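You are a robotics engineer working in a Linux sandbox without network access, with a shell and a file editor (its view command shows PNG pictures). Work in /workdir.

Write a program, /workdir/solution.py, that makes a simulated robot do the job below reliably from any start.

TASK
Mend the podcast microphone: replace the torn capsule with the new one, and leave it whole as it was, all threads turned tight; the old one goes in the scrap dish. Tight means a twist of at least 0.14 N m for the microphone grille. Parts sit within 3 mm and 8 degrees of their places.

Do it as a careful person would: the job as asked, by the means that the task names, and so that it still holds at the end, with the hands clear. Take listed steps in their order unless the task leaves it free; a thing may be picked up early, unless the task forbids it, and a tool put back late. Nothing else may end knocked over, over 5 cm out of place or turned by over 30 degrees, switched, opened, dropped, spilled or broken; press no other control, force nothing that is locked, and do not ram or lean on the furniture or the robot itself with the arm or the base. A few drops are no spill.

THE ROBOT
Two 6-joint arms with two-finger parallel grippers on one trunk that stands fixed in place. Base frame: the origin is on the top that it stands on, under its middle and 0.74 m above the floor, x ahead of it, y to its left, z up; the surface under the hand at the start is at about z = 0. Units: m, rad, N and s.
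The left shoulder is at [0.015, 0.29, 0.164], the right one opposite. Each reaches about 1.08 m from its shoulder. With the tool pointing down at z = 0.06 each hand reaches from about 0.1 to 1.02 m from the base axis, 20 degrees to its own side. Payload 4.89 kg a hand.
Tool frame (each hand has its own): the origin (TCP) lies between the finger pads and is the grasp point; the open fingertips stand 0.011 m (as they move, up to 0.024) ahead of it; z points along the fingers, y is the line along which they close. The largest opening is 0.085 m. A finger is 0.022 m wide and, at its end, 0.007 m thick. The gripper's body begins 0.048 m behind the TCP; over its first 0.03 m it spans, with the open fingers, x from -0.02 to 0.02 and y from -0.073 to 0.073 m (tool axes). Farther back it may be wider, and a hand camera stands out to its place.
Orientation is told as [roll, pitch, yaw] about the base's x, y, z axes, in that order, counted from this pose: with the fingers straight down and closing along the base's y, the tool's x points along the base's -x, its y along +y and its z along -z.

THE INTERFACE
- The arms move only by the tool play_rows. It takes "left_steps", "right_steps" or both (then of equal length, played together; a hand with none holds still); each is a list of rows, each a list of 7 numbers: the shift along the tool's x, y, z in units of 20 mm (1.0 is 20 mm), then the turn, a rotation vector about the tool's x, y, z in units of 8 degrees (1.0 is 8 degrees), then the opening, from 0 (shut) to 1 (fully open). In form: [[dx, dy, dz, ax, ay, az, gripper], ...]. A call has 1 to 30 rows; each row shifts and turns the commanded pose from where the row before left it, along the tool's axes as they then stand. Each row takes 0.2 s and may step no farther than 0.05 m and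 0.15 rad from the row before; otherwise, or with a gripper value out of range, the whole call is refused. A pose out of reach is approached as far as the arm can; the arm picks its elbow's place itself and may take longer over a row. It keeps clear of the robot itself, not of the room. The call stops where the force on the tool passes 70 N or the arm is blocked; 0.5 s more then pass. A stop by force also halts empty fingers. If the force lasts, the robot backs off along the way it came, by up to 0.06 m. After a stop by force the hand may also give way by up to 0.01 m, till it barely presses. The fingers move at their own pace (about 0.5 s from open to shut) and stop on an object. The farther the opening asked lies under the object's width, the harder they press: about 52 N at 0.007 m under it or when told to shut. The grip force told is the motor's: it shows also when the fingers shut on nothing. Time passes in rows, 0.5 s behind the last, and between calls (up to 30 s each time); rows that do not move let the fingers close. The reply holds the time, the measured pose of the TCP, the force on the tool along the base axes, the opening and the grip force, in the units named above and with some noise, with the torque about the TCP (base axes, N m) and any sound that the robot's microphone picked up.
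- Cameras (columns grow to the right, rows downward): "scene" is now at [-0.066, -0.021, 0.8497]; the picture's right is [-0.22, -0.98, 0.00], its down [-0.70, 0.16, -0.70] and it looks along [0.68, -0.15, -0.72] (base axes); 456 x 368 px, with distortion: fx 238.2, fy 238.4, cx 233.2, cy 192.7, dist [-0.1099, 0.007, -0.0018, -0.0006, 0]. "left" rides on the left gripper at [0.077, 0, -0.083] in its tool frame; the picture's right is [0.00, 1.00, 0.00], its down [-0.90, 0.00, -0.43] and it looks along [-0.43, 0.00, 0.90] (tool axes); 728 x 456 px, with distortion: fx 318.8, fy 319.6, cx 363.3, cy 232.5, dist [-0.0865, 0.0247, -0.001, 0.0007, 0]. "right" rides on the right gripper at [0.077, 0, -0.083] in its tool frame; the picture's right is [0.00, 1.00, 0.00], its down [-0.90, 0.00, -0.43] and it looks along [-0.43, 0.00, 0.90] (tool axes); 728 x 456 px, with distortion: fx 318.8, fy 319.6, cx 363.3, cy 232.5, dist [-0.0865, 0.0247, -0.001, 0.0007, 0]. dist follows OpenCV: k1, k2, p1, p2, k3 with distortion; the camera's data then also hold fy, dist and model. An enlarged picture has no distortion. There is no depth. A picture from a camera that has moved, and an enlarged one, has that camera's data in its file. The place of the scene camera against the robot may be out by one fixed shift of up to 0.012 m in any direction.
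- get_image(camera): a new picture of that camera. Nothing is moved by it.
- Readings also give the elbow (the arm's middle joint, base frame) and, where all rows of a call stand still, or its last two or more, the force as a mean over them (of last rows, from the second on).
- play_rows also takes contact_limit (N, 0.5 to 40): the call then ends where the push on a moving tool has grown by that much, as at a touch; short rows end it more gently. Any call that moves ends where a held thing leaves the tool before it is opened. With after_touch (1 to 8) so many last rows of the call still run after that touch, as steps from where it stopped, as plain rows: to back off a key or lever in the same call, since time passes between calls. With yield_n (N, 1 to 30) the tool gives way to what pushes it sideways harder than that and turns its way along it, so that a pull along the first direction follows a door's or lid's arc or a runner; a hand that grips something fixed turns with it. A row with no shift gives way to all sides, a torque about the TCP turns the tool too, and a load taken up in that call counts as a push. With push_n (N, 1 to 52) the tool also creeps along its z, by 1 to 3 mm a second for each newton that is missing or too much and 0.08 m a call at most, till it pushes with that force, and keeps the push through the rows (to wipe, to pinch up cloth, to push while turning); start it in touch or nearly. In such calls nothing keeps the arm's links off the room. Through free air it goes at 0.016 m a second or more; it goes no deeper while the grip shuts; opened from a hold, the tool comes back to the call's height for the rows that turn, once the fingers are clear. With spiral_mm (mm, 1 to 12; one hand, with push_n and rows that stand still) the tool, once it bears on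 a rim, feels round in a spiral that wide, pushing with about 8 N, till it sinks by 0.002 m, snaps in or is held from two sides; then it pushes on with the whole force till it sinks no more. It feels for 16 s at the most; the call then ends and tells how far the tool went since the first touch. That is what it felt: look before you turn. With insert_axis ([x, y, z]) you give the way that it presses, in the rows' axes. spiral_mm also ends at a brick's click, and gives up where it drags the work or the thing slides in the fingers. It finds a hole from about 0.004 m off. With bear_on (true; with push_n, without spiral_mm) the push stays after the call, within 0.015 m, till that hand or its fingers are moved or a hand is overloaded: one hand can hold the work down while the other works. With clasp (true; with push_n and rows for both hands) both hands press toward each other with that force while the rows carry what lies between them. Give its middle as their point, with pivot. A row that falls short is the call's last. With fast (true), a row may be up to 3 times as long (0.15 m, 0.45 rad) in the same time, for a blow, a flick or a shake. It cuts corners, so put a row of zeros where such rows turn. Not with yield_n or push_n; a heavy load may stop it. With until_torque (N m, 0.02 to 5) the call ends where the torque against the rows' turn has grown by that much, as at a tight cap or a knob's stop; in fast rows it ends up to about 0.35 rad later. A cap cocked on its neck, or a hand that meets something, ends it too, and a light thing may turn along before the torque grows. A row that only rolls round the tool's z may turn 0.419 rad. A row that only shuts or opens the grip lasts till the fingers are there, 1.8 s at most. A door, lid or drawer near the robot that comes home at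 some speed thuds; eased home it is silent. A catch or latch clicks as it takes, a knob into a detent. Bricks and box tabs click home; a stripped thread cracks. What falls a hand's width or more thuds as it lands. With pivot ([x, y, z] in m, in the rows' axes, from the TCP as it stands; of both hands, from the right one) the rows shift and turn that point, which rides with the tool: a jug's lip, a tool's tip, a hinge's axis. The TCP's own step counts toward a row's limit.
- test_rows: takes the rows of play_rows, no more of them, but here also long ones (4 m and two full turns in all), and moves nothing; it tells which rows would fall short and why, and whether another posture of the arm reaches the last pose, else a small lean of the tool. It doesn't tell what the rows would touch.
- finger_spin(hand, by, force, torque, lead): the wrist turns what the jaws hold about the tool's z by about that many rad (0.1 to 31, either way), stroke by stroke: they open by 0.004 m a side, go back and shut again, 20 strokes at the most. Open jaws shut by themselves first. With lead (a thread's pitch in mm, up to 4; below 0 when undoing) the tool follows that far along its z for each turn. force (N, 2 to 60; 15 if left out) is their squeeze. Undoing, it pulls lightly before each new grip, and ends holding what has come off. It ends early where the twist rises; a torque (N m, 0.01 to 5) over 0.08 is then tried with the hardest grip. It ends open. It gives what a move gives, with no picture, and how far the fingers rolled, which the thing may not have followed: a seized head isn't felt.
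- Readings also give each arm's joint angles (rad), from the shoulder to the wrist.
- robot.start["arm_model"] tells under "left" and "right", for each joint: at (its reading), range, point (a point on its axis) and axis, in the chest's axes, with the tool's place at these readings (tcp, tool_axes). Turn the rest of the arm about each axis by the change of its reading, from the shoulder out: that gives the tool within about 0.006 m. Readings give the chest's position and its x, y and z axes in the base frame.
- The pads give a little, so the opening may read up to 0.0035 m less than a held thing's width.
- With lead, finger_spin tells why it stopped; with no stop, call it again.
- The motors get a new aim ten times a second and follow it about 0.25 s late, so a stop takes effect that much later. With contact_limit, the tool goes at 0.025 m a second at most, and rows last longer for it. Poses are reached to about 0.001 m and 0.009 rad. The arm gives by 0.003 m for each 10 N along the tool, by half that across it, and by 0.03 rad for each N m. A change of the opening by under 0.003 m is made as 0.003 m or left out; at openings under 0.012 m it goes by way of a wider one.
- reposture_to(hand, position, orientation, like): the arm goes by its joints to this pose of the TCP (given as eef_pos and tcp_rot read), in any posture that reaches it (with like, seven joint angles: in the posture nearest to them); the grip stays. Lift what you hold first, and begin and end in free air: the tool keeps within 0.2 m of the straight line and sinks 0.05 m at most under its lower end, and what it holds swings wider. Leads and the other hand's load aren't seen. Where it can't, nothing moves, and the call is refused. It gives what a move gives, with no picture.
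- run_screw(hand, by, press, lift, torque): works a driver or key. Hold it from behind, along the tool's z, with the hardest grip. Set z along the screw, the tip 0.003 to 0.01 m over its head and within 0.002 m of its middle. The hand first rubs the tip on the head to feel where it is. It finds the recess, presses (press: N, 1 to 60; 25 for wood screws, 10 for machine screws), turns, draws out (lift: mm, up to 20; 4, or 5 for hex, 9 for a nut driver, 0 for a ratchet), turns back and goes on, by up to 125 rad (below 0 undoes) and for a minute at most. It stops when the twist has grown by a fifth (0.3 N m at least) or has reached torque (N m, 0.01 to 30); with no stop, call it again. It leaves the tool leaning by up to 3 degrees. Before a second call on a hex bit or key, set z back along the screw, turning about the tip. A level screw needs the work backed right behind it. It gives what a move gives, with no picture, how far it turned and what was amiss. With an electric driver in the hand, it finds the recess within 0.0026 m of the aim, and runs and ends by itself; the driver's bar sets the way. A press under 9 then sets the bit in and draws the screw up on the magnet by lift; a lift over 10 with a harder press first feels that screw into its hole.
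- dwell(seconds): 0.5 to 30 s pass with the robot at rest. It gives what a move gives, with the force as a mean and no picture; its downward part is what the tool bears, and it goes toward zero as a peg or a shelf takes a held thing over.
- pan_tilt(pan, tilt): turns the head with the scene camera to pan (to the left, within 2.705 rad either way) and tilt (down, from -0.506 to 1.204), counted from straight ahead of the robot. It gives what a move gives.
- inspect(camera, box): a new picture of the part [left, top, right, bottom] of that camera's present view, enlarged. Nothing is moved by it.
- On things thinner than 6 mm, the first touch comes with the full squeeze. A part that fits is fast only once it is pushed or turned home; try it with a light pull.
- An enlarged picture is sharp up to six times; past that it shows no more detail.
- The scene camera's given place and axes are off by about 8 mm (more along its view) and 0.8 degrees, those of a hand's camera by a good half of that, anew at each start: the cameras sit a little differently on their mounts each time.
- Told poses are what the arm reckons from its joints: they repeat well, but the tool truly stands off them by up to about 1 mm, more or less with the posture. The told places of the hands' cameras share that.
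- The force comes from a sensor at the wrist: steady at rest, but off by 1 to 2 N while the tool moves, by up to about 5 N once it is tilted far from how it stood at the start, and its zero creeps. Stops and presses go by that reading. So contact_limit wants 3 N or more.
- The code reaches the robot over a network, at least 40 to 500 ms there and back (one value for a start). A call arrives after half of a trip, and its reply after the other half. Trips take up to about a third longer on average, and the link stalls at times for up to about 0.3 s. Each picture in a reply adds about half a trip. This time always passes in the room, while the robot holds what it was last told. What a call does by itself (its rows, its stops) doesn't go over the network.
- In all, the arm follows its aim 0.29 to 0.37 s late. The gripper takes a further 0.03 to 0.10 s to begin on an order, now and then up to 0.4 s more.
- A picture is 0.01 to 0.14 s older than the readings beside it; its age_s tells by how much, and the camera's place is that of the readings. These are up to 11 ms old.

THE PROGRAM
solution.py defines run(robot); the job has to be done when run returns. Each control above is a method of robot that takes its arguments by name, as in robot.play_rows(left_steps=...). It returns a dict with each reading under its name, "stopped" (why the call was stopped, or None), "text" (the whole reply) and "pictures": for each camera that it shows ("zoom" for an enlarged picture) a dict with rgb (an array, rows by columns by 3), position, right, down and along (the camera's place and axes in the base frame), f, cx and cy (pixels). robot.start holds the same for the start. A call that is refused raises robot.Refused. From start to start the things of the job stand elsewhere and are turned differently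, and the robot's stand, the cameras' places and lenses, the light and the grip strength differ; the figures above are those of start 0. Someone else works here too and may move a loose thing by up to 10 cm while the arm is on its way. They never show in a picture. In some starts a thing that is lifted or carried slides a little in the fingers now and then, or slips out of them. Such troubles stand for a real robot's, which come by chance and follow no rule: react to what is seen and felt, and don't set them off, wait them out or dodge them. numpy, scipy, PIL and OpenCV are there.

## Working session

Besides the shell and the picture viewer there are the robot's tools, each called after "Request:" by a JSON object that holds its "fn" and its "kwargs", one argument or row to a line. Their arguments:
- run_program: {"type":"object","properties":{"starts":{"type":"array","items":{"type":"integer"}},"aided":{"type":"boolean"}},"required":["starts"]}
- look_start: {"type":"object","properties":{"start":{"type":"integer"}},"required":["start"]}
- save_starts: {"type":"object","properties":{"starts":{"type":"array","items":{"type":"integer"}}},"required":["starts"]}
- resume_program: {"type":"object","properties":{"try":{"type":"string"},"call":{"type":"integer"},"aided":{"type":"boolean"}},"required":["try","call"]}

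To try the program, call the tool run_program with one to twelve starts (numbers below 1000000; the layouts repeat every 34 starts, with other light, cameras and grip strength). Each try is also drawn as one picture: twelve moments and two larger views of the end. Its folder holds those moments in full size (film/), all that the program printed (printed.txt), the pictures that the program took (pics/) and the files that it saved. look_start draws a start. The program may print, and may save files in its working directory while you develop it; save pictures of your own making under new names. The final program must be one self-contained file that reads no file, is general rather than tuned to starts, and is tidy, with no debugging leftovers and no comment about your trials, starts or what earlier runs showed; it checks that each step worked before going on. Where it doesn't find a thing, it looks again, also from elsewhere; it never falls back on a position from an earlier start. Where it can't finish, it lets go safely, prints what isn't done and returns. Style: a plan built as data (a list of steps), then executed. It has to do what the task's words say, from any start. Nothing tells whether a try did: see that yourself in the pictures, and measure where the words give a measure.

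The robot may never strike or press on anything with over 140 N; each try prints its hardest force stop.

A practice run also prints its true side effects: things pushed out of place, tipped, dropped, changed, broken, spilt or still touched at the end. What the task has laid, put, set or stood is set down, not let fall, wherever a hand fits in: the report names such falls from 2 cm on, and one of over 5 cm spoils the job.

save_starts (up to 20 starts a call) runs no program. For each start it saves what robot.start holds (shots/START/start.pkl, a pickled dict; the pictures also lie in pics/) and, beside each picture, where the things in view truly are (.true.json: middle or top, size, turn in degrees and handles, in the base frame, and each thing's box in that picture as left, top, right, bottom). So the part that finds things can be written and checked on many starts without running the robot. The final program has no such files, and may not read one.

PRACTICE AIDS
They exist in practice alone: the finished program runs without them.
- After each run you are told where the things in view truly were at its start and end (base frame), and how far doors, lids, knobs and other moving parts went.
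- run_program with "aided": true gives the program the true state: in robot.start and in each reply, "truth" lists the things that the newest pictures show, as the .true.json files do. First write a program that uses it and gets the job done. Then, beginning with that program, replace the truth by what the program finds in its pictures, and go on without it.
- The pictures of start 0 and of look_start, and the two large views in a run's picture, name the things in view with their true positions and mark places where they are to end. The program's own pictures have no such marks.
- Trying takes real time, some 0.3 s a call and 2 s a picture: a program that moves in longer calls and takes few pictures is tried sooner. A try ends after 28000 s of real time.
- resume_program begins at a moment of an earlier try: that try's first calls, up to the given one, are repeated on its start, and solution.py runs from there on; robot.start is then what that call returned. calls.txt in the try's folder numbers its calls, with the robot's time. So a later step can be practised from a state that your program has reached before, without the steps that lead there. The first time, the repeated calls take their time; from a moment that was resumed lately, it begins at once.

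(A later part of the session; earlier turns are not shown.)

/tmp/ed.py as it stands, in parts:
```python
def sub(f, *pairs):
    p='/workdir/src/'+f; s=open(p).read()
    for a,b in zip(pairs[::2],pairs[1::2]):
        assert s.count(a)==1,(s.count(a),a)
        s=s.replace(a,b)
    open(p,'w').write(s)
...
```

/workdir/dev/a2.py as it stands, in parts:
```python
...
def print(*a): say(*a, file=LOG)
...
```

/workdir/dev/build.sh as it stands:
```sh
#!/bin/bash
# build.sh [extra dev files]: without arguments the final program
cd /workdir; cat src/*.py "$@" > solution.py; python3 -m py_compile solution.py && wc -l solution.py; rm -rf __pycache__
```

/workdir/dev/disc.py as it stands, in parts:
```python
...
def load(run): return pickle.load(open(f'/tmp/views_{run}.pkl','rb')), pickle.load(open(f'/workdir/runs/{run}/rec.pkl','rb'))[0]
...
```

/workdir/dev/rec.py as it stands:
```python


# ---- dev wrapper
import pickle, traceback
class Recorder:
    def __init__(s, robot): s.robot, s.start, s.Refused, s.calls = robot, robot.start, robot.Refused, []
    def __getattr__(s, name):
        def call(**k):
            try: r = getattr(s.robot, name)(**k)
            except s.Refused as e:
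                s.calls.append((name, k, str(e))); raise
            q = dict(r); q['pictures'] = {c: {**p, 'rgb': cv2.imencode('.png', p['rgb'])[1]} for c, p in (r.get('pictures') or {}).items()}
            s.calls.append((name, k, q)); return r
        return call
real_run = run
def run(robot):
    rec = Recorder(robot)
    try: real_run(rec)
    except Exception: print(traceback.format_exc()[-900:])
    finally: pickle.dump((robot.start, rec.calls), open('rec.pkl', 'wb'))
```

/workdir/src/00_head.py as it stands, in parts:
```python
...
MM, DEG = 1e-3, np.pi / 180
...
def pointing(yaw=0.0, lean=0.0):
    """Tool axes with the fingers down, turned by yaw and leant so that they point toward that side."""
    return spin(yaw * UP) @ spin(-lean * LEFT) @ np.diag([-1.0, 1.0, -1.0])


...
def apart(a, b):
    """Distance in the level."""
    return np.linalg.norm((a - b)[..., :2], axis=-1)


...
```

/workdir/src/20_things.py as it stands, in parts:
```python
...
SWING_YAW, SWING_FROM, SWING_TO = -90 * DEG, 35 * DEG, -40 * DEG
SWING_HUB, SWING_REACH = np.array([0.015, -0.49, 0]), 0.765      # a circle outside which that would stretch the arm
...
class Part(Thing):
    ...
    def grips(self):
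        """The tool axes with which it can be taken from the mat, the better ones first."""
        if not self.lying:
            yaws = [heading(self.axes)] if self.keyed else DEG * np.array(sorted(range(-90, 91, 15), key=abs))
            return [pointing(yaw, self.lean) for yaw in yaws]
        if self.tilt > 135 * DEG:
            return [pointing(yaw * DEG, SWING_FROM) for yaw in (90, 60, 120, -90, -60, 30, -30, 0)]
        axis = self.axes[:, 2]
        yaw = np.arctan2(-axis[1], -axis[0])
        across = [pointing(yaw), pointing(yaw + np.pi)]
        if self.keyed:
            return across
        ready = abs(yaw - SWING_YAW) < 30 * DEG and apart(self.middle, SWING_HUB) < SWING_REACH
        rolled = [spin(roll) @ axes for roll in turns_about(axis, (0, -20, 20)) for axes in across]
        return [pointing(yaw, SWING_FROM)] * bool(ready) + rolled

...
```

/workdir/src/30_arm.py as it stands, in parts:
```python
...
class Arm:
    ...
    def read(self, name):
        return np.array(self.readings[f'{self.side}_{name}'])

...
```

```bash
cd /workdir; python3 dev/replay.py 051_start99; grep -v '^   \.' /tmp/log_051_start99.txt | grep '==\|!!\|grille ag\|measure' | cut -c1-140 | head -44; dev/build.sh dev/exp_flip.py dev/rec.py
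```

```text
== pick_up grille t761.5
  > confirm ov[0] grille ag [0.81] err [-3.0 -0.2 -0.0] yaw -0.0/-112 tilt 0.0/180
  > confirm ov[2] grille ag [0.64] err [ 0.9  0.7 -0.0] yaw -0.0/-112 tilt 0.0/180
== screw_on grille t779.2
  > measure ov[4, 5] mic [-1.4  0.1  0.0] y | grille 0.42 [0.55, 0.29] err [-2.9 -0.4  0.8] yaw -30.2/-142 tilt 3.1/180
!! Setback in the step "screw on the grille": the grille does not show as it should in the fingers.
== put_aside grille t798.1
  > confirm ov[8] grille ag [0.65] err [ 0.6  0.1 -0.0] yaw -30.3/-143 tilt 0.0/180
  > confirm ov[9] grille ag [0.65] err [-1.6 -0.3 -0.0] yaw -30.3/-143 tilt 0.0/180
== seek grille t812.5
  > discover ov[10] grille ag [0.86] err [-0.5 -2.8  0.0] yaw 0.0/-143 tilt 0.0/180
  > examine ov[11] grille ag [0.78] err [-0.4 -0.2 -0.0] yaw 0.0/-143 tilt 0.0/180
  > examine ov[12] grille ag [0.56] err [-1.0  7.7 -4.2] yaw 0.0/-143 tilt 15.0/180
  > examine ov[13] grille ag [0.93] err [-1.2 -0.8 -0.0] yaw 180.0/-143 tilt 180.0/180
  > examine ov[14] grille ag [0.68] err [-0.6  6.0 -5.1] yaw -180.0/-143 tilt 164.8/180
  > discover ov[15] grille ag [0.49] err [ 0.7 -8.7 -9.0] yaw 118.9/-143 tilt 90.0/180
  > examine ov[16] grille ag [0.27] err [  2.8 -10.8  -9.0] yaw 119.0/-143 tilt 90.0/180
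  > examine ov[17] grille ag [0.32] err [  4.2 -14.0  -7.9] yaw 118.9/-143 tilt 95.7/180
  > examine ov[18] grille ag [0.25] err [  3.9 -12.6  -9.0] yaw -60.8/-143 tilt 90.0/180
  > examine ov[19] grille ag [0.29] err [  3.9 -14.1  -8.6] yaw -57.3/-143 tilt 76.6/180
== pick_up grille t821.4
  > confirm ov[20] grille ag [0.64] err [ 4.1 -3.5 -0.0] yaw 180.0/-143 tilt 180.0/180
  > confirm ov[23] grille ag [0.62] err [-2.0  0.3 -0.0] yaw 180.0/-143 tilt 180.0/180
== park grille t854.7
  > confirm ov[24] grille ag [0.73] err [-0.5 -0.3 -0.0] yaw -89.3/-270 tilt 90.0/90
  > confirm ov[25] grille ag [0.71] err [-0.5  0.0 -0.0] yaw -89.0/-270 tilt 90.0/90
== pick_up grille t880.2
  > confirm ov[26] grille ag [0.61] err [-1.2  0.3 -0.0] yaw -88.4/-270 tilt 90.0/90
  > confirm ov[29] grille ag [0.75] err [-0.9  1.2 -0.0] yaw -89.0/-270 tilt 90.0/90
== park grille t901.7
  > confirm ov[30] grille ag [0.83] err [-0.5 -0.5 -0.0] yaw -149.9/-191 tilt 0.0/0
  > confirm ov[31] grille ag [0.8] err [ 0.6 -0.8 -0.0] yaw -149.9/-191 tilt 0.0/0
== pick_up grille t916.9
  > confirm ov[32] grille ag [0.79] err [-0.5 -0.1 -0.0] yaw -149.9/-191 tilt 0.0/0
  > confirm ov[35] grille ag [0.74] err [-0.4  0.1 -0.0] yaw -149.9/-191 tilt 0.0/0
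== screw_on grille t936.0
  > measure ov[37, 38] mic [-1.3  0.2  0.0] y | grille 0.64 [0.53, 0.75] err [-1.3  0.4 -0.8] yaw -150.0/-191 tilt 0.2/0
  > measure ov[39, 40] mic [-1.1  0.2  0.0] y | grille 0.61 [0.47, 0.75] err [-1.2 -0.0  0.2] yaw -149.9/-191 tilt 0.2/0
  > measure ov[41, 42] mic [-1.2 -0.3  0.0] y | grille 0.75 [0.81, 0.7] err [-1.1 -0.3  0.0] yaw 4.1/-193 tilt 0.0/0
== pick_up foam t1052.7
== slide_on foam t1072.1
  > measure ov[47, 48] mic [-1.7 -0.2  0.0] y | foam 0.81 [0.8, 0.81] err [-1.2  0.0 -1.0] yaw 0.4/-5 tilt 0.1/0
  > measure ov[49, 50] mic [-1.3 -0.1  0.0] y | foam 0.86 [0.81, 0.91] err [-1.3  0.2  0.1] yaw -0.0/-6 tilt 0.1/0
  > measure ov[51, 52] mic [-1.1 -0.2  0.0] y | foam 0.89 [0.87, 0.91] err [-0.8  0.5  0.1] yaw 4.1/-14 tilt 0.0/0
1471 solution.py
```

Request:
{"fn": "run_program", "kwargs": {
  "starts": [74,75,82,69],
  "aided": true
}}

```text
start 74: the program ran to its end; ended at 916 s after 510 calls; force stops 0; side effects: none; picture: runs/052_start74/film.png
truly, at the start (base frame, m): foam windscreen middle [0.59, -0.115, 0.164], turned 90.0 degrees; new capsule middle [0.62, 0.085, 0.045], turned 90.0 degrees; microphone grille middle [0.59, -0.115, 0.153], turned 90.0 degrees; scrap dish top [0.61, -0.315, 0.014], turned 90.0 degrees; microphone leaflet middle [0.194, -0.111, 0.133], turned 81.0 degrees
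truly, at the end (base frame, m): inner pop screen middle [0.588, -0.115, 0.153], turned 105.0 degrees; foam windscreen middle [0.446, -0.221, 0.042], turned 146.0 degrees; new capsule middle [0.62, 0.085, 0.045], turned 90.0 degrees; microphone grille middle [0.445, -0.121, 0.043], turned -102.0 degrees; scrap dish top [0.61, -0.315, 0.014], turned 90.0 degrees; podcast microphone tray middle [0.52, -0.115, 0.016], turned 90.0 degrees; podcast microphone middle [0.589, -0.115, 0.074], turned 90.0 degrees; scrap dish middle [0.61, -0.315, 0.021], turned 90.0 degrees; microphone leaflet middle [0.225, -0.119, 0.133], turned 87.0 degrees
FLIPPED pop screen 180 78 s
   -> True 119 s, tilt 0
FLIPPED grille 180 79 s
   -> True 118 s, tilt 0
FLIPPED foam 180 89 s
   -> True 114 s, tilt 0

start 75: the program ran to its end; ended at 918 s after 549 calls; force stops 0; side effects: none; picture: runs/052_start75/film.png
truly, at the start (base frame, m): foam windscreen middle [0.59, 0.035, 0.164], turned 90.0 degrees; new capsule middle [0.62, 0.235, 0.045], turned 90.0 degrees; microphone grille middle [0.59, 0.035, 0.153], turned 90.0 degrees; scrap dish top [0.61, -0.165, 0.014], turned 90.0 degrees; microphone leaflet middle [0.204, -0.089, 0.133], turned 98.0 degrees; podcast microphone middle [0.59, 0.035, 0.074], turned 90.0 degrees; scrap dish middle [0.61, -0.165, 0.021], turned 90.0 degrees; podcast microphone tray middle [0.52, 0.035, 0.016], turned 90.0 degrees
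truly, at the end (base frame, m): inner pop screen middle [0.589, 0.035, 0.153], turned 11.0 degrees; foam windscreen middle [0.445, -0.069, 0.042], turned 56.0 degrees; new capsule middle [0.62, 0.235, 0.045], turned 90.0 degrees; microphone grille middle [0.444, 0.029, 0.043], turned 11.0 degrees; scrap dish top [0.61, -0.165, 0.014], turned 90.0 degrees; podcast microphone tray middle [0.52, 0.035, 0.016], turned 90.0 degrees; podcast microphone middle [0.59, 0.035, 0.074], turned 90.0 degrees; scrap dish middle [0.61, -0.165, 0.021], turned 90.0 degrees; microphone leaflet middle [0.204, -0.089, 0.133], turned 98.0 degrees
truly, parts that move: reel deck zero button slides from 0 (shut) to 2 (open) mm: -0 at the start, -0 to -0 on the way, -0 at the end
injection the fingers have missed the pop screen
FLIPPED pop screen 90 58 s
   -> True 152 s, tilt 0
FLIPPED grille 180 80 s
Setback in the step "get": the grille has left the fingers.
   -> True 144 s, tilt 0
FLIPPED foam 180 80 s
   -> True 109 s, tilt 0

start 82: the program ran to its end; ended at 871 s after 511 calls; force stops 0; side effects: none; picture: runs/052_start82/film.png
truly, at the start (base frame, m): foam windscreen middle [0.54, -0.065, 0.164], turned 90.0 degrees; new capsule middle [0.57, 0.135, 0.045], turned 90.0 degrees; microphone grille middle [0.54, -0.065, 0.153], turned 90.0 degrees; scrap dish top [0.56, -0.265, 0.014], turned 90.0 degrees; scrap dish middle [0.56, -0.265, 0.021], turned 90.0 degrees; podcast microphone middle [0.54, -0.065, 0.074], turned 90.0 degrees; podcast microphone tray middle [0.47, -0.065, 0.016], turned 90.0 degrees; microphone leaflet middle [0.175, -0.01, 0.133], turned 93.0 degrees; reel deck zero button middle [0.542, -0.725, 0.154], slid to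 -0.0 (shut 0.0, open 0.002); reel deck stop button middle [0.584, -0.725, 0.154], slid to -0.0 (shut 0.0, open 0.002)
truly, at the end (base frame, m): inner pop screen middle [0.541, -0.066, 0.153], turned 120.0 degrees; foam windscreen middle [0.397, -0.181, 0.042], turned 169.0 degrees; new capsule middle [0.57, 0.135, 0.045], turned 90.0 degrees; microphone grille middle [0.395, -0.073, 0.043], turned -101.0 degrees; scrap dish top [0.56, -0.265, 0.014], turned 90.0 degrees; podcast microphone tray middle [0.47, -0.065, 0.016], turned 90.0 degrees; podcast microphone middle [0.54, -0.066, 0.074], turned 90.0 degrees; scrap dish middle [0.56, -0.265, 0.021], turned 90.0 degrees; microphone leaflet middle [0.175, -0.01, 0.133], turned 93.0 degrees
truly, parts that move: reel deck zero button slides from 0 (shut) to 2 (open) mm: -0 at the start, -0 to -0 on the way, -0 at the end; reel deck stop button slides from 0 (shut) to 2 (open) mm: -0 at the start, -0 to -0 on the way, -0 at the end
FLIPPED pop screen 180 78 s
   -> True 109 s, tilt 0
FLIPPED grille 180 77 s
   -> True 112 s, tilt 0
FLIPPED foam 180 80 s
   -> True 112 s, tilt 0

start 69: the program ran to its end; ended at 1050 s after 509 calls; force stops 0; side effects: none; picture: runs/052_start69/film.png
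truly, at the start (base frame, m): foam windscreen middle [0.59, -0.015, 0.164], turned 90.0 degrees; new capsule middle [0.62, 0.185, 0.045], turned 90.0 degrees; microphone grille middle [0.59, -0.015, 0.153], turned 90.0 degrees; scrap dish top [0.61, -0.215, 0.014], turned 90.0 degrees; scrap dish middle [0.61, -0.215, 0.021], turned 90.0 degrees; podcast microphone middle [0.59, -0.015, 0.074], turned 90.0 degrees
truly, at the end (base frame, m): inner pop screen middle [0.59, -0.015, 0.153], turned 79.0 degrees; foam windscreen middle [0.445, -0.119, 0.042], turned 11.0 degrees; new capsule middle [0.62, 0.185, 0.045], turned 90.0 degrees; microphone grille middle [0.444, -0.018, 0.043], turned -109.0 degrees; scrap dish top [0.61, -0.215, 0.014], turned 90.0 degrees; podcast microphone tray middle [0.52, -0.015, 0.016], turned 90.0 degrees; podcast microphone middle [0.59, -0.015, 0.074], turned 90.0 degrees; microphone leaflet middle [0.223, -0.093, 0.133], turned 90.0 degrees; scrap dish middle [0.61, -0.215, 0.021], turned 90.0 degrees
FLIPPED pop screen 180 92 s
   -> True 132 s, tilt 0
FLIPPED grille 180 94 s
   -> True 135 s, tilt 0
FLIPPED foam 180 98 s
   -> True 130 s, tilt 0
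```

```bash
cd /workdir; cat > dev/leaf.py <<'E'
import pickle,sys,numpy as np
start,calls=pickle.load(open(f'/workdir/runs/{sys.argv[1]}/rec.pkl','rb'))
last=None; li=0
for i,(n,k,r) in enumerate(calls,1):
    if not isinstance(r,dict): continue
    t=next((t for t in r.get('truth') or [] if 'leaflet' in t['name'] and 'centre' in t),None)
    if t:
        c=np.array(t['centre'])
        if last is None: print(i,t)
        elif np.linalg.norm(c-last)>0.0015: print(li,'->',i,r['time'],c,t['yaw'],'R',r['right_eef_pos'],r['right_tcp_rot'],'L',r['left_eef_pos'],'q',r['left_joint angles'][:2],r['right_joint angles'][:2])
        if last is None or np.linalg.norm(c-last)>0.0015: last=c
        li=i
E
python3 dev/leaf.py 052_start74 | cut -c1-260
```

```text
1 {'name': 'microphone leaflet', 'centre': [0.194, -0.111, 0.133], 'size': [0.42, 0.193, 0.265], 'yaw': 81.0, 'tilt': 0, 'foot_top_z': [0.0, 0.265]}
389 -> 390 704.1 [ 0.218 -0.116  0.133] 85.0 R [0.4424, -0.2603, 0.2281] [-0.005, -0.607, 1.571] L [0.638, 0.3509, 0.4298] q [-0.117, 0.199] [-0.302, -0.264]
391 -> 392 707.4 [ 0.225 -0.119  0.133] 87.0 R [0.442, -0.2608, 0.1021] [0.003, -0.618, 1.566] L [0.6381, 0.3509, 0.4298] q [-0.117, 0.199] [-0.309, -0.059]
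```

```bash
cd /workdir; python3 - <<'E'
exec(open('/workdir/dev/ed.py').read())
sub('20_things.py', '''        if self.tilt > 135 * DEG:
            return [pointing(yaw * DEG, SWING_FROM) for yaw in (90, 60, 120, -90, -60, 30, -30, 0)]
''', '''        in_reach = apart(self.middle, SWING_HUB) < SWING_REACH
        if self.tilt > 135 * DEG:
            first = SWING_YAW if in_reach else -SWING_YAW
            return [pointing(first + turn * DEG, SWING_FROM) for turn in (0, 30, -30, 60, -60, 90, 180)]
''', '''        ready = abs(yaw - SWING_YAW) < 30 * DEG and apart(self.middle, SWING_HUB) < SWING_REACH
''', '''        ready = in_reach and abs(yaw - SWING_YAW) < 30 * DEG
''')
E
sed -n '/def grips/,/def grasp_point/p' src/20_things.py; dev/build.sh dev/exp_flip.py dev/rec.py
```

```text
    def grips(self):
        """The tool axes with which it can be taken from the mat, the better ones first."""
        if not self.lying:
            yaws = [heading(self.axes)] if self.keyed else DEG * np.array(sorted(range(-90, 91, 15), key=abs))
            return [pointing(yaw, self.lean) for yaw in yaws]
        in_reach = apart(self.middle, SWING_HUB) < SWING_REACH
        if self.tilt > 135 * DEG:
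            first = SWING_YAW if in_reach else -SWING_YAW
            return [pointing(first + turn * DEG, SWING_FROM) for turn in (0, 30, -30, 60, -60, 90, 180)]
        axis = self.axes[:, 2]
        yaw = np.arctan2(-axis[1], -axis[0])
        across = [pointing(yaw), pointing(yaw + np.pi)]
        if self.keyed:
            return across
        ready = in_reach and abs(yaw - SWING_YAW) < 30 * DEG
        rolled = [spin(roll) @ axes for roll in turns_about(axis, (0, -20, 20)) for axes in across]
        return [pointing(yaw, SWING_FROM)] * bool(ready) + rolled

    def grasp_point(self, axes):
1473 solution.py
```

Request:
{"fn": "run_program", "kwargs": {
  "starts": [74,93],
  "aided": true
}}

```text
start 74: the program ran to its end; ended at 911 s after 511 calls; force stops 0; side effects: none; picture: runs/053_start74/film.png
truly, at the start (base frame, m): foam windscreen middle [0.59, -0.115, 0.164], turned 90.0 degrees; new capsule middle [0.62, 0.085, 0.045], turned 90.0 degrees; microphone grille middle [0.59, -0.115, 0.153], turned 90.0 degrees; scrap dish top [0.61, -0.315, 0.014], turned 90.0 degrees; microphone leaflet middle [0.194, -0.111, 0.133], turned 81.0 degrees
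truly, at the end (base frame, m): inner pop screen middle [0.59, -0.115, 0.153], turned 56.0 degrees; foam windscreen middle [0.448, -0.221, 0.042], turned 11.0 degrees; new capsule middle [0.62, 0.085, 0.045], turned 90.0 degrees; microphone grille middle [0.445, -0.121, 0.043], turned 79.0 degrees; scrap dish top [0.61, -0.315, 0.014], turned 90.0 degrees; podcast microphone tray middle [0.52, -0.115, 0.016], turned 90.0 degrees; podcast microphone middle [0.59, -0.114, 0.074], turned 91.0 degrees; scrap dish middle [0.61, -0.315, 0.021], turned 90.0 degrees; microphone leaflet middle [0.225, -0.118, 0.133], turned 87.0 degrees
FLIPPED pop screen 180 76 s
   -> True 115 s, tilt 0
FLIPPED grille 180 80 s
   -> True 116 s, tilt 0
FLIPPED foam 180 84 s
   -> True 117 s, tilt 0

start 93: the program ran to its end; ended at 1113 s after 526 calls; force stops 0; side effects: none; picture: runs/053_start93/film.png
truly, at the start (base frame, m): foam windscreen middle [0.59, 0.035, 0.164], turned 90.0 degrees; new capsule middle [0.62, 0.235, 0.045], turned 90.0 degrees; microphone grille middle [0.59, 0.035, 0.153], turned 90.0 degrees; scrap dish top [0.61, -0.165, 0.014], turned 90.0 degrees; scrap dish middle [0.61, -0.165, 0.021], turned 90.0 degrees; reel deck stop button middle [0.634, -0.625, 0.154], slid to -0.0 (shut 0.0, open 0.002); reel deck play button middle [0.676, -0.625, 0.154], slid to -0.0 (shut 0.0, open 0.002); reel deck wind button middle [0.718, -0.625, 0.154], slid to -0.0 (shut 0.0, open 0.002); podcast microphone middle [0.59, 0.035, 0.074], turned 90.0 degrees; reel deck rewind button middle [0.76, -0.625, 0.154], slid to -0.0 (shut 0.0, open 0.002); podcast microphone tray middle [0.52, 0.035, 0.016], turned 90.0 degrees
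truly, at the end (base frame, m): inner pop screen middle [0.59, 0.035, 0.153], turned 109.0 degrees; foam windscreen middle [0.445, -0.069, 0.042], turned 34.0 degrees; new capsule middle [0.62, 0.235, 0.045], turned 90.0 degrees; microphone grille middle [0.443, 0.029, 0.043], turned 32.0 degrees; scrap dish top [0.61, -0.165, 0.014], turned 90.0 degrees; podcast microphone tray middle [0.52, 0.035, 0.016], turned 90.0 degrees; podcast microphone middle [0.59, 0.035, 0.074], turned 90.0 degrees; scrap dish middle [0.61, -0.165, 0.021], turned 90.0 degrees; microphone leaflet middle [0.187, 0.019, 0.133], turned 89.0 degrees
truly, parts that move: reel deck stop button slides from 0 (shut) to 2 (open) mm: -0 at the start, -0 to -0 on the way, -0 at the end; reel deck play button slides from 0 (shut) to 2 (open) mm: -0 at the start, -0 to -0 on the way, -0 at the end; reel deck wind button slides from 0 (shut) to 2 (open) mm: -0 at the start, -0 to -0 on the way, -0 at the end; reel deck rewind button slides from 0 (shut) to 2 (open) mm: -0 at the start, -0 to -0 on the way, -0 at the end
FLIPPED pop screen 180 86 s
   -> True 140 s, tilt 0
FLIPPED grille 180 96 s
Setback in the step "get": the grille is not where it was.
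Setback in the step "get": the right hand cannot reach its place.
   -> True 186 s, tilt 0
FLIPPED foam 180 98 s
   -> True 133 s, tilt 0
```

```bash
cd /workdir; python3 dev/leaf.py 053_start74 | cut -c1-200; python3 - <<'E'
import pickle
for run,test in (('053_start74',lambda i,r:384<=i<=398),('053_start93',None)):
    start,calls=pickle.load(open(f'/workdir/runs/{run}/rec.pkl','rb'))
    for i,(n,k,r) in enumerate(calls,1):
        if n!='play_rows' or not isinstance(r,dict) or 'right_steps' not in k: continue
        if (test(i,r) if test else ('reach' in r['text'] or 'short' in r['text'] or 'blocked' in r['text'])):
            print(run[-2:],i,r['right_eef_pos'],r['right_tcp_rot'],'q',r['right_joint angles'],(r['stopped'] or '')[:60])
E
```

```text
1 {'name': 'microphone leaflet', 'centre': [0.194, -0.111, 0.133], 'size': [0.42, 0.193, 0.265], 'yaw': 81.0, 'tilt': 0, 'foot_top_z': [0.0, 0.265]}
386 -> 387 697.8 [ 0.218 -0.116  0.133] 85.0 R [0.4425, -0.2609, 0.2277] [-0.005, -0.611, 1.581] L [0.6399, 0.3499, 0.4311] q [-0.11, 0.204] [-0.305, -0.26]
388 -> 389 701.1 [ 0.224 -0.118  0.133] 87.0 R [0.4409, -0.2616, 0.102] [0.002, -0.606, 1.569] L [0.6399, 0.3499, 0.4311] q [-0.11, 0.204] [-0.305, -0.065]
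74 384 [0.4439, -0.2209, 0.2283] [0.002, 0.003, -0.004] q [0.162, -0.148, 0.0, 2.014, 1.861, 1.569, 0.166] 
74 385 [0.4439, -0.2194, 0.2283] [-0.002, -0.005, 0.005] q [0.168, -0.15, 0.0, 2.018, 1.871, 1.574, 0.162] 
74 387 [0.4425, -0.2609, 0.2277] [-0.005, -0.611, 1.581] q [-0.305, -0.26, 0.0, 2.164, 1.695, 0.991, -1.946] 
74 388 [0.4416, -0.2614, 0.2281] [-0.002, -0.604, 1.569] q [-0.304, -0.267, 0.0, 2.166, 1.7, 0.998, -1.93] 
74 389 [0.4409, -0.2616, 0.102] [0.002, -0.606, 1.569] q [-0.305, -0.065, 0.0, 2.384, 2.112, 0.997, -1.936] 
74 390 [0.4419, -0.2619, 0.1019] [0.0, -0.614, 1.571] q [-0.311, -0.061, 0.0, 2.384, 2.11, 0.99, -1.944] 
74 392 [0.4453, -0.2335, 0.0535] [0.0, -0.614, 1.571] q [-0.232, 0.093, 0.0, 2.435, 2.365, 0.976, -1.852] 
74 393 [0.4453, -0.2336, 0.0538] [0.0, -0.614, 1.571] q [-0.232, 0.091, 0.0, 2.433, 2.365, 0.974, -1.852] 
74 394 [0.4445, -0.2336, 0.0728] [0.0, -0.614, 1.569] q [-0.232, 0.035, 0.0, 2.416, 2.29, 0.976, -1.85] 
74 395 [0.4443, -0.2329, 0.2621] [0.0, -0.613, 1.569] q [-0.23, -0.274, 0.0, 2.096, 1.663, 0.976, -1.848] 
74 396 [0.4458, 0.0422, 0.2631] [-0.002, 0.658, -1.471] q [0.4, 0.08, 0.0, 1.897, 2.201, 0.946, 1.943] 
74 397 [0.446, 0.0512, 0.2629] [0.003, 0.703, -1.569] q [0.412, 0.077, 0.0, 1.95, 2.356, 0.937, 2.091] 
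74 398 [0.4463, 0.0512, 0.262] [0.0, 0.695, -1.571] q [0.414, 0.079, 0.0, 1.944, 2.349, 0.944, 2.091] 
93 356 [0.4106, 0.1847, 0.2942] [0.005, -0.609, -1.573] q [0.967, 1.049, 0.0, 0.086, 0.614, 1.906, 2.627] 
```

```bash
cd /workdir; cp -r src dev/src_053; dev/build.sh dev/rec.py
```

```text
1445 solution.py
```

Request:
{"fn": "run_program", "kwargs": {
  "starts": [4,12,26,30,37,42,54,75,81,99]
}}

```text
start 4: the program ran to its end; ended at 570 s after 357 calls; force stops 0; side effects: none; picture: runs/054_start4/film.png
truly, at the start (base frame, m): foam windscreen middle [0.59, -0.015, 0.164], turned 90.0 degrees; new capsule middle [0.62, 0.185, 0.045], turned 90.0 degrees; microphone grille middle [0.59, -0.015, 0.153], turned 90.0 degrees; scrap dish top [0.61, -0.215, 0.014], turned 90.0 degrees; scrap dish middle [0.61, -0.215, 0.021], turned 90.0 degrees; podcast microphone middle [0.59, -0.015, 0.074], turned 90.0 degrees
truly, at the end (base frame, m): foam windscreen middle [0.594, -0.015, 0.164], turned 85.0 degrees; new capsule middle [0.593, -0.014, 0.151], turned 92.0 degrees; microphone grille middle [0.593, -0.014, 0.153], turned 108.0 degrees; torn capsule middle [0.602, -0.211, 0.02], turned -172.0 degrees; scrap dish top [0.61, -0.215, 0.014], turned 90.0 degrees; podcast microphone middle [0.593, -0.014, 0.074], turned 92.0 degrees; podcast microphone tray middle [0.52, -0.015, 0.016], turned 90.0 degrees; scrap dish middle [0.61, -0.215, 0.021], turned 90.0 degrees
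The microphone is mended.

start 12: the program ran to its end; ended at 641 s after 380 calls; force stops 0; side effects: none; picture: runs/054_start12/film.png
truly, at the start (base frame, m): foam windscreen middle [0.59, 0.035, 0.164], turned 90.0 degrees; new capsule middle [0.62, 0.235, 0.045], turned 90.0 degrees; microphone grille middle [0.59, 0.035, 0.153], turned 90.0 degrees; scrap dish top [0.61, -0.165, 0.014], turned 90.0 degrees; scrap dish middle [0.61, -0.165, 0.021], turned 90.0 degrees; podcast microphone middle [0.59, 0.035, 0.074], turned 90.0 degrees; podcast microphone tray middle [0.52, 0.035, 0.016], turned 90.0 degrees
truly, at the end (base frame, m): foam windscreen middle [0.592, 0.037, 0.164], turned 83.0 degrees; new capsule middle [0.591, 0.037, 0.151], turned 91.0 degrees; microphone grille middle [0.591, 0.037, 0.153], turned 107.0 degrees; torn capsule middle [0.61, -0.152, 0.02], turned -165.0 degrees; scrap dish top [0.61, -0.165, 0.014], turned 90.0 degrees; podcast microphone middle [0.591, 0.037, 0.074], turned 90.0 degrees; podcast microphone tray middle [0.52, 0.035, 0.016], turned 90.0 degrees; scrap dish middle [0.61, -0.165, 0.021], turned 90.0 degrees
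Setback in the step "put on the pop screen": the pop screen is not where it was.
The microphone is mended.

start 26: the program ran to its end; ended at 581 s after 370 calls; force stops 0; side effects: none; picture: runs/054_start26/film.png
truly, at the start (base frame, m): foam windscreen middle [0.59, -0.015, 0.164], turned 90.0 degrees; new capsule middle [0.62, 0.185, 0.045], turned 90.0 degrees; microphone grille middle [0.59, -0.015, 0.153], turned 90.0 degrees; scrap dish top [0.61, -0.215, 0.014], turned 90.0 degrees; scrap dish middle [0.61, -0.215, 0.021], turned 90.0 degrees; podcast microphone middle [0.59, -0.015, 0.074], turned 90.0 degrees; microphone leaflet middle [0.217, -0.106, 0.133], turned 93.0 degrees
truly, at the end (base frame, m): foam windscreen middle [0.59, -0.016, 0.164], turned 99.0 degrees; new capsule middle [0.589, -0.016, 0.151], turned 93.0 degrees; microphone grille middle [0.589, -0.016, 0.153], turned 105.0 degrees; torn capsule middle [0.608, -0.21, 0.02], turned -156.0 degrees; scrap dish top [0.61, -0.215, 0.014], turned 90.0 degrees; podcast microphone middle [0.589, -0.016, 0.074], turned 92.0 degrees; podcast microphone tray middle [0.52, -0.015, 0.016], turned 90.0 degrees; scrap dish middle [0.61, -0.215, 0.021], turned 90.0 degrees
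The microphone is mended.

start 30: the program ran to its end; ended at 544 s after 362 calls; force stops 0; side effects: none; picture: runs/054_start30/film.png
truly, at the start (base frame, m): foam windscreen middle [0.59, -0.015, 0.164], turned 90.0 degrees; new capsule middle [0.62, 0.185, 0.045], turned 90.0 degrees; microphone grille middle [0.59, -0.015, 0.153], turned 90.0 degrees; scrap dish top [0.61, -0.215, 0.014], turned 90.0 degrees; podcast microphone middle [0.59, -0.015, 0.074], turned 90.0 degrees; podcast microphone tray middle [0.52, -0.015, 0.016], turned 90.0 degrees; microphone leaflet middle [0.199, -0.065, 0.133], turned 97.0 degrees; scrap dish middle [0.61, -0.215, 0.021], turned 90.0 degrees
truly, at the end (base frame, m): foam windscreen middle [0.59, -0.014, 0.164], turned 81.0 degrees; new capsule middle [0.59, -0.014, 0.151], turned 91.0 degrees; microphone grille middle [0.59, -0.014, 0.153], turned 104.0 degrees; torn capsule middle [0.61, -0.21, 0.02], turned -157.0 degrees; scrap dish top [0.61, -0.215, 0.014], turned 90.0 degrees; podcast microphone middle [0.59, -0.014, 0.074], turned 91.0 degrees; podcast microphone tray middle [0.52, -0.015, 0.016], turned 90.0 degrees; scrap dish middle [0.61, -0.215, 0.021], turned 90.0 degrees
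The microphone is mended.

start 37: the program ran to its end; ended at 599 s after 363 calls; force stops 0; side effects: none; picture: runs/054_start37/film.png
truly, at the start (base frame, m): foam windscreen middle [0.59, -0.015, 0.164], turned 90.0 degrees; new capsule middle [0.62, 0.185, 0.045], turned 90.0 degrees; microphone grille middle [0.59, -0.015, 0.153], turned 90.0 degrees; scrap dish top [0.61, -0.215, 0.014], turned 90.0 degrees; scrap dish middle [0.61, -0.215, 0.021], turned 90.0 degrees; podcast microphone middle [0.59, -0.015, 0.074], turned 90.0 degrees; podcast microphone tray middle [0.52, -0.015, 0.016], turned 90.0 degrees; microphone leaflet middle [0.213, -0.083, 0.133], turned 89.0 degrees
truly, at the end (base frame, m): foam windscreen middle [0.589, -0.012, 0.164], turned 88.0 degrees; new capsule middle [0.589, -0.012, 0.151], turned 92.0 degrees; microphone grille middle [0.589, -0.012, 0.153], turned 89.0 degrees; torn capsule middle [0.602, -0.209, 0.02], turned -167.0 degrees; scrap dish top [0.61, -0.215, 0.014], turned 90.0 degrees; podcast microphone middle [0.589, -0.012, 0.074], turned 92.0 degrees; podcast microphone tray middle [0.52, -0.015, 0.016], turned 90.0 degrees; scrap dish middle [0.61, -0.215, 0.021], turned 90.0 degrees
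The microphone is mended.

start 42: the program ran to its end; ended at 582 s after 354 calls; force stops 0; side effects: none; picture: runs/054_start42/film.png
truly, at the start (base frame, m): foam windscreen middle [0.59, -0.015, 0.164], turned 90.0 degrees; new capsule middle [0.62, 0.185, 0.045], turned 90.0 degrees; microphone grille middle [0.59, -0.015, 0.153], turned 90.0 degrees; scrap dish top [0.61, -0.215, 0.014], turned 90.0 degrees; scrap dish middle [0.61, -0.215, 0.021], turned 90.0 degrees; podcast microphone middle [0.59, -0.015, 0.074], turned 90.0 degrees; podcast microphone tray middle [0.52, -0.015, 0.016], turned 90.0 degrees; microphone leaflet middle [0.218, -0.081, 0.133], turned 90.0 degrees
truly, at the end (base frame, m): foam windscreen middle [0.589, -0.016, 0.164], turned 88.0 degrees; new capsule middle [0.589, -0.016, 0.151], turned 92.0 degrees; microphone grille middle [0.589, -0.016, 0.153], turned 89.0 degrees; torn capsule middle [0.611, -0.214, 0.02], turned -157.0 degrees; scrap dish top [0.61, -0.215, 0.014], turned 90.0 degrees; podcast microphone middle [0.589, -0.016, 0.074], turned 91.0 degrees; podcast microphone tray middle [0.52, -0.015, 0.016], turned 90.0 degrees; scrap dish middle [0.61, -0.215, 0.021], turned 90.0 degrees; microphone leaflet middle [0.218, -0.081, 0.133], turned 90.0 degrees
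The microphone is mended.

start 54: the program ran to its end; ended at 559 s after 368 calls; force stops 0; side effects: none; picture: runs/054_start54/film.png
truly, at the start (base frame, m): foam windscreen middle [0.54, -0.065, 0.164], turned 90.0 degrees; new capsule middle [0.57, 0.135, 0.045], turned 90.0 degrees; microphone grille middle [0.54, -0.065, 0.153], turned 90.0 degrees; scrap dish top [0.56, -0.265, 0.014], turned 90.0 degrees; scrap dish middle [0.56, -0.265, 0.021], turned 90.0 degrees; microphone leaflet middle [0.181, -0.002, 0.133], turned 93.0 degrees; podcast microphone middle [0.54, -0.065, 0.074], turned 90.0 degrees
truly, at the end (base frame, m): foam windscreen middle [0.54, -0.066, 0.164], turned 106.0 degrees; new capsule middle [0.54, -0.066, 0.151], turned 91.0 degrees; microphone grille middle [0.54, -0.066, 0.153], turned 60.0 degrees; torn capsule middle [0.561, -0.266, 0.02], turned -155.0 degrees; scrap dish top [0.56, -0.265, 0.014], turned 90.0 degrees; podcast microphone middle [0.54, -0.066, 0.074], turned 91.0 degrees; podcast microphone tray middle [0.47, -0.065, 0.016], turned 90.0 degrees; scrap dish middle [0.56, -0.265, 0.021], turned 90.0 degrees; microphone leaflet middle [0.181, -0.002, 0.133], turned 93.0 degrees
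Setback in the step "screw on the grille": the fingers have missed the grille.
The microphone is mended.

start 75: the program ran to its end; ended at 645 s after 402 calls; force stops 0; side effects: none; picture: runs/054_start75/film.png
truly, at the start (base frame, m): foam windscreen middle [0.59, 0.035, 0.164], turned 90.0 degrees; new capsule middle [0.62, 0.235, 0.045], turned 90.0 degrees; microphone grille middle [0.59, 0.035, 0.153], turned 90.0 degrees; scrap dish top [0.61, -0.165, 0.014], turned 90.0 degrees; microphone leaflet middle [0.204, -0.089, 0.133], turned 98.0 degrees; podcast microphone middle [0.59, 0.035, 0.074], turned 90.0 degrees; scrap dish middle [0.61, -0.165, 0.021], turned 90.0 degrees; podcast microphone tray middle [0.52, 0.035, 0.016], turned 90.0 degrees
truly, at the end (base frame, m): foam windscreen middle [0.59, 0.037, 0.164], turned 93.0 degrees; new capsule middle [0.591, 0.037, 0.151], turned 93.0 degrees; microphone grille middle [0.591, 0.037, 0.153], turned 115.0 degrees; torn capsule middle [0.607, -0.158, 0.02], turned -156.0 degrees; scrap dish top [0.61, -0.165, 0.014], turned 90.0 degrees; podcast microphone middle [0.591, 0.037, 0.074], turned 94.0 degrees; podcast microphone tray middle [0.52, 0.035, 0.016], turned 90.0 degrees; scrap dish middle [0.61, -0.165, 0.021], turned 90.0 degrees
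Setback in the step "take off the grille": the grille has left the fingers.
Setback in the step "put on the pop screen": the pop screen is not where it was.
The microphone is mended.

start 81: the program ran to its end; ended at 715 s after 366 calls; force stops 0; side effects: none; picture: runs/054_start81/film.png
truly, at the start (base frame, m): foam windscreen middle [0.59, -0.015, 0.164], turned 90.0 degrees; new capsule middle [0.62, 0.185, 0.045], turned 90.0 degrees; microphone grille middle [0.59, -0.015, 0.153], turned 90.0 degrees; scrap dish top [0.61, -0.215, 0.014], turned 90.0 degrees; scrap dish middle [0.61, -0.215, 0.021], turned 90.0 degrees; podcast microphone middle [0.59, -0.015, 0.074], turned 90.0 degrees
truly, at the end (base frame, m): foam windscreen middle [0.589, -0.015, 0.164], turned 86.0 degrees; new capsule middle [0.588, -0.015, 0.151], turned 91.0 degrees; microphone grille middle [0.588, -0.015, 0.153], turned 105.0 degrees; torn capsule middle [0.604, -0.207, 0.02], turned -156.0 degrees; scrap dish top [0.61, -0.215, 0.014], turned 90.0 degrees; podcast microphone middle [0.588, -0.015, 0.074], turned 91.0 degrees; podcast microphone tray middle [0.52, -0.015, 0.016], turned 90.0 degrees; scrap dish middle [0.61, -0.215, 0.021], turned 90.0 degrees
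The microphone is mended.

start 99: the program ran to its end; ended at 621 s after 360 calls; force stops 0; side effects: none; picture: runs/054_start99/film.png
truly, at the start (base frame, m): foam windscreen middle [0.59, -0.115, 0.164], turned 90.0 degrees; new capsule middle [0.62, 0.085, 0.045], turned 90.0 degrees; microphone grille middle [0.59, -0.115, 0.153], turned 90.0 degrees; scrap dish top [0.61, -0.315, 0.014], turned 90.0 degrees; microphone leaflet middle [0.239, -0.202, 0.133], turned 91.0 degrees; scrap dish middle [0.61, -0.315, 0.021], turned 90.0 degrees; podcast microphone middle [0.59, -0.115, 0.074], turned 90.0 degrees
truly, at the end (base frame, m): foam windscreen middle [0.587, -0.115, 0.164], turned 91.0 degrees; new capsule middle [0.587, -0.115, 0.151], turned 93.0 degrees; microphone grille middle [0.587, -0.115, 0.153], turned 100.0 degrees; torn capsule middle [0.602, -0.308, 0.02], turned -157.0 degrees; scrap dish top [0.61, -0.315, 0.014], turned 90.0 degrees; podcast microphone middle [0.587, -0.115, 0.074], turned 92.0 degrees; podcast microphone tray middle [0.52, -0.115, 0.016], turned 90.0 degrees; scrap dish middle [0.61, -0.315, 0.021], turned 90.0 degrees; microphone leaflet middle [0.239, -0.202, 0.133], turned 91.0 degrees
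The microphone is mended.
```

```bash
cd /workdir && cat dev/build.sh && dev/build.sh && wc -l solution.py && awk 'length>120' solution.py | wc -l && diff -r src dev/src_053 && echo same; ls runs 2>/dev/null | tail -20; ls
```

```text
#!/bin/bash
# build.sh [extra dev files]: without arguments the final program
cd /workdir; cat src/*.py "$@" > solution.py; python3 -m py_compile solution.py && wc -l solution.py; rm -rf __pycache__
1425 solution.py
1425 solution.py
0
same
050_start97
050_start98
050_start99
051_start99
052_start69
052_start74
052_start75
052_start82
053_start74
053_start93
054_start12
054_start26
054_start30
054_start37
054_start4
054_start42
054_start54
054_start75
054_start81
054_start99
dev
pics
runs
shots
solution.py
src
start0
```

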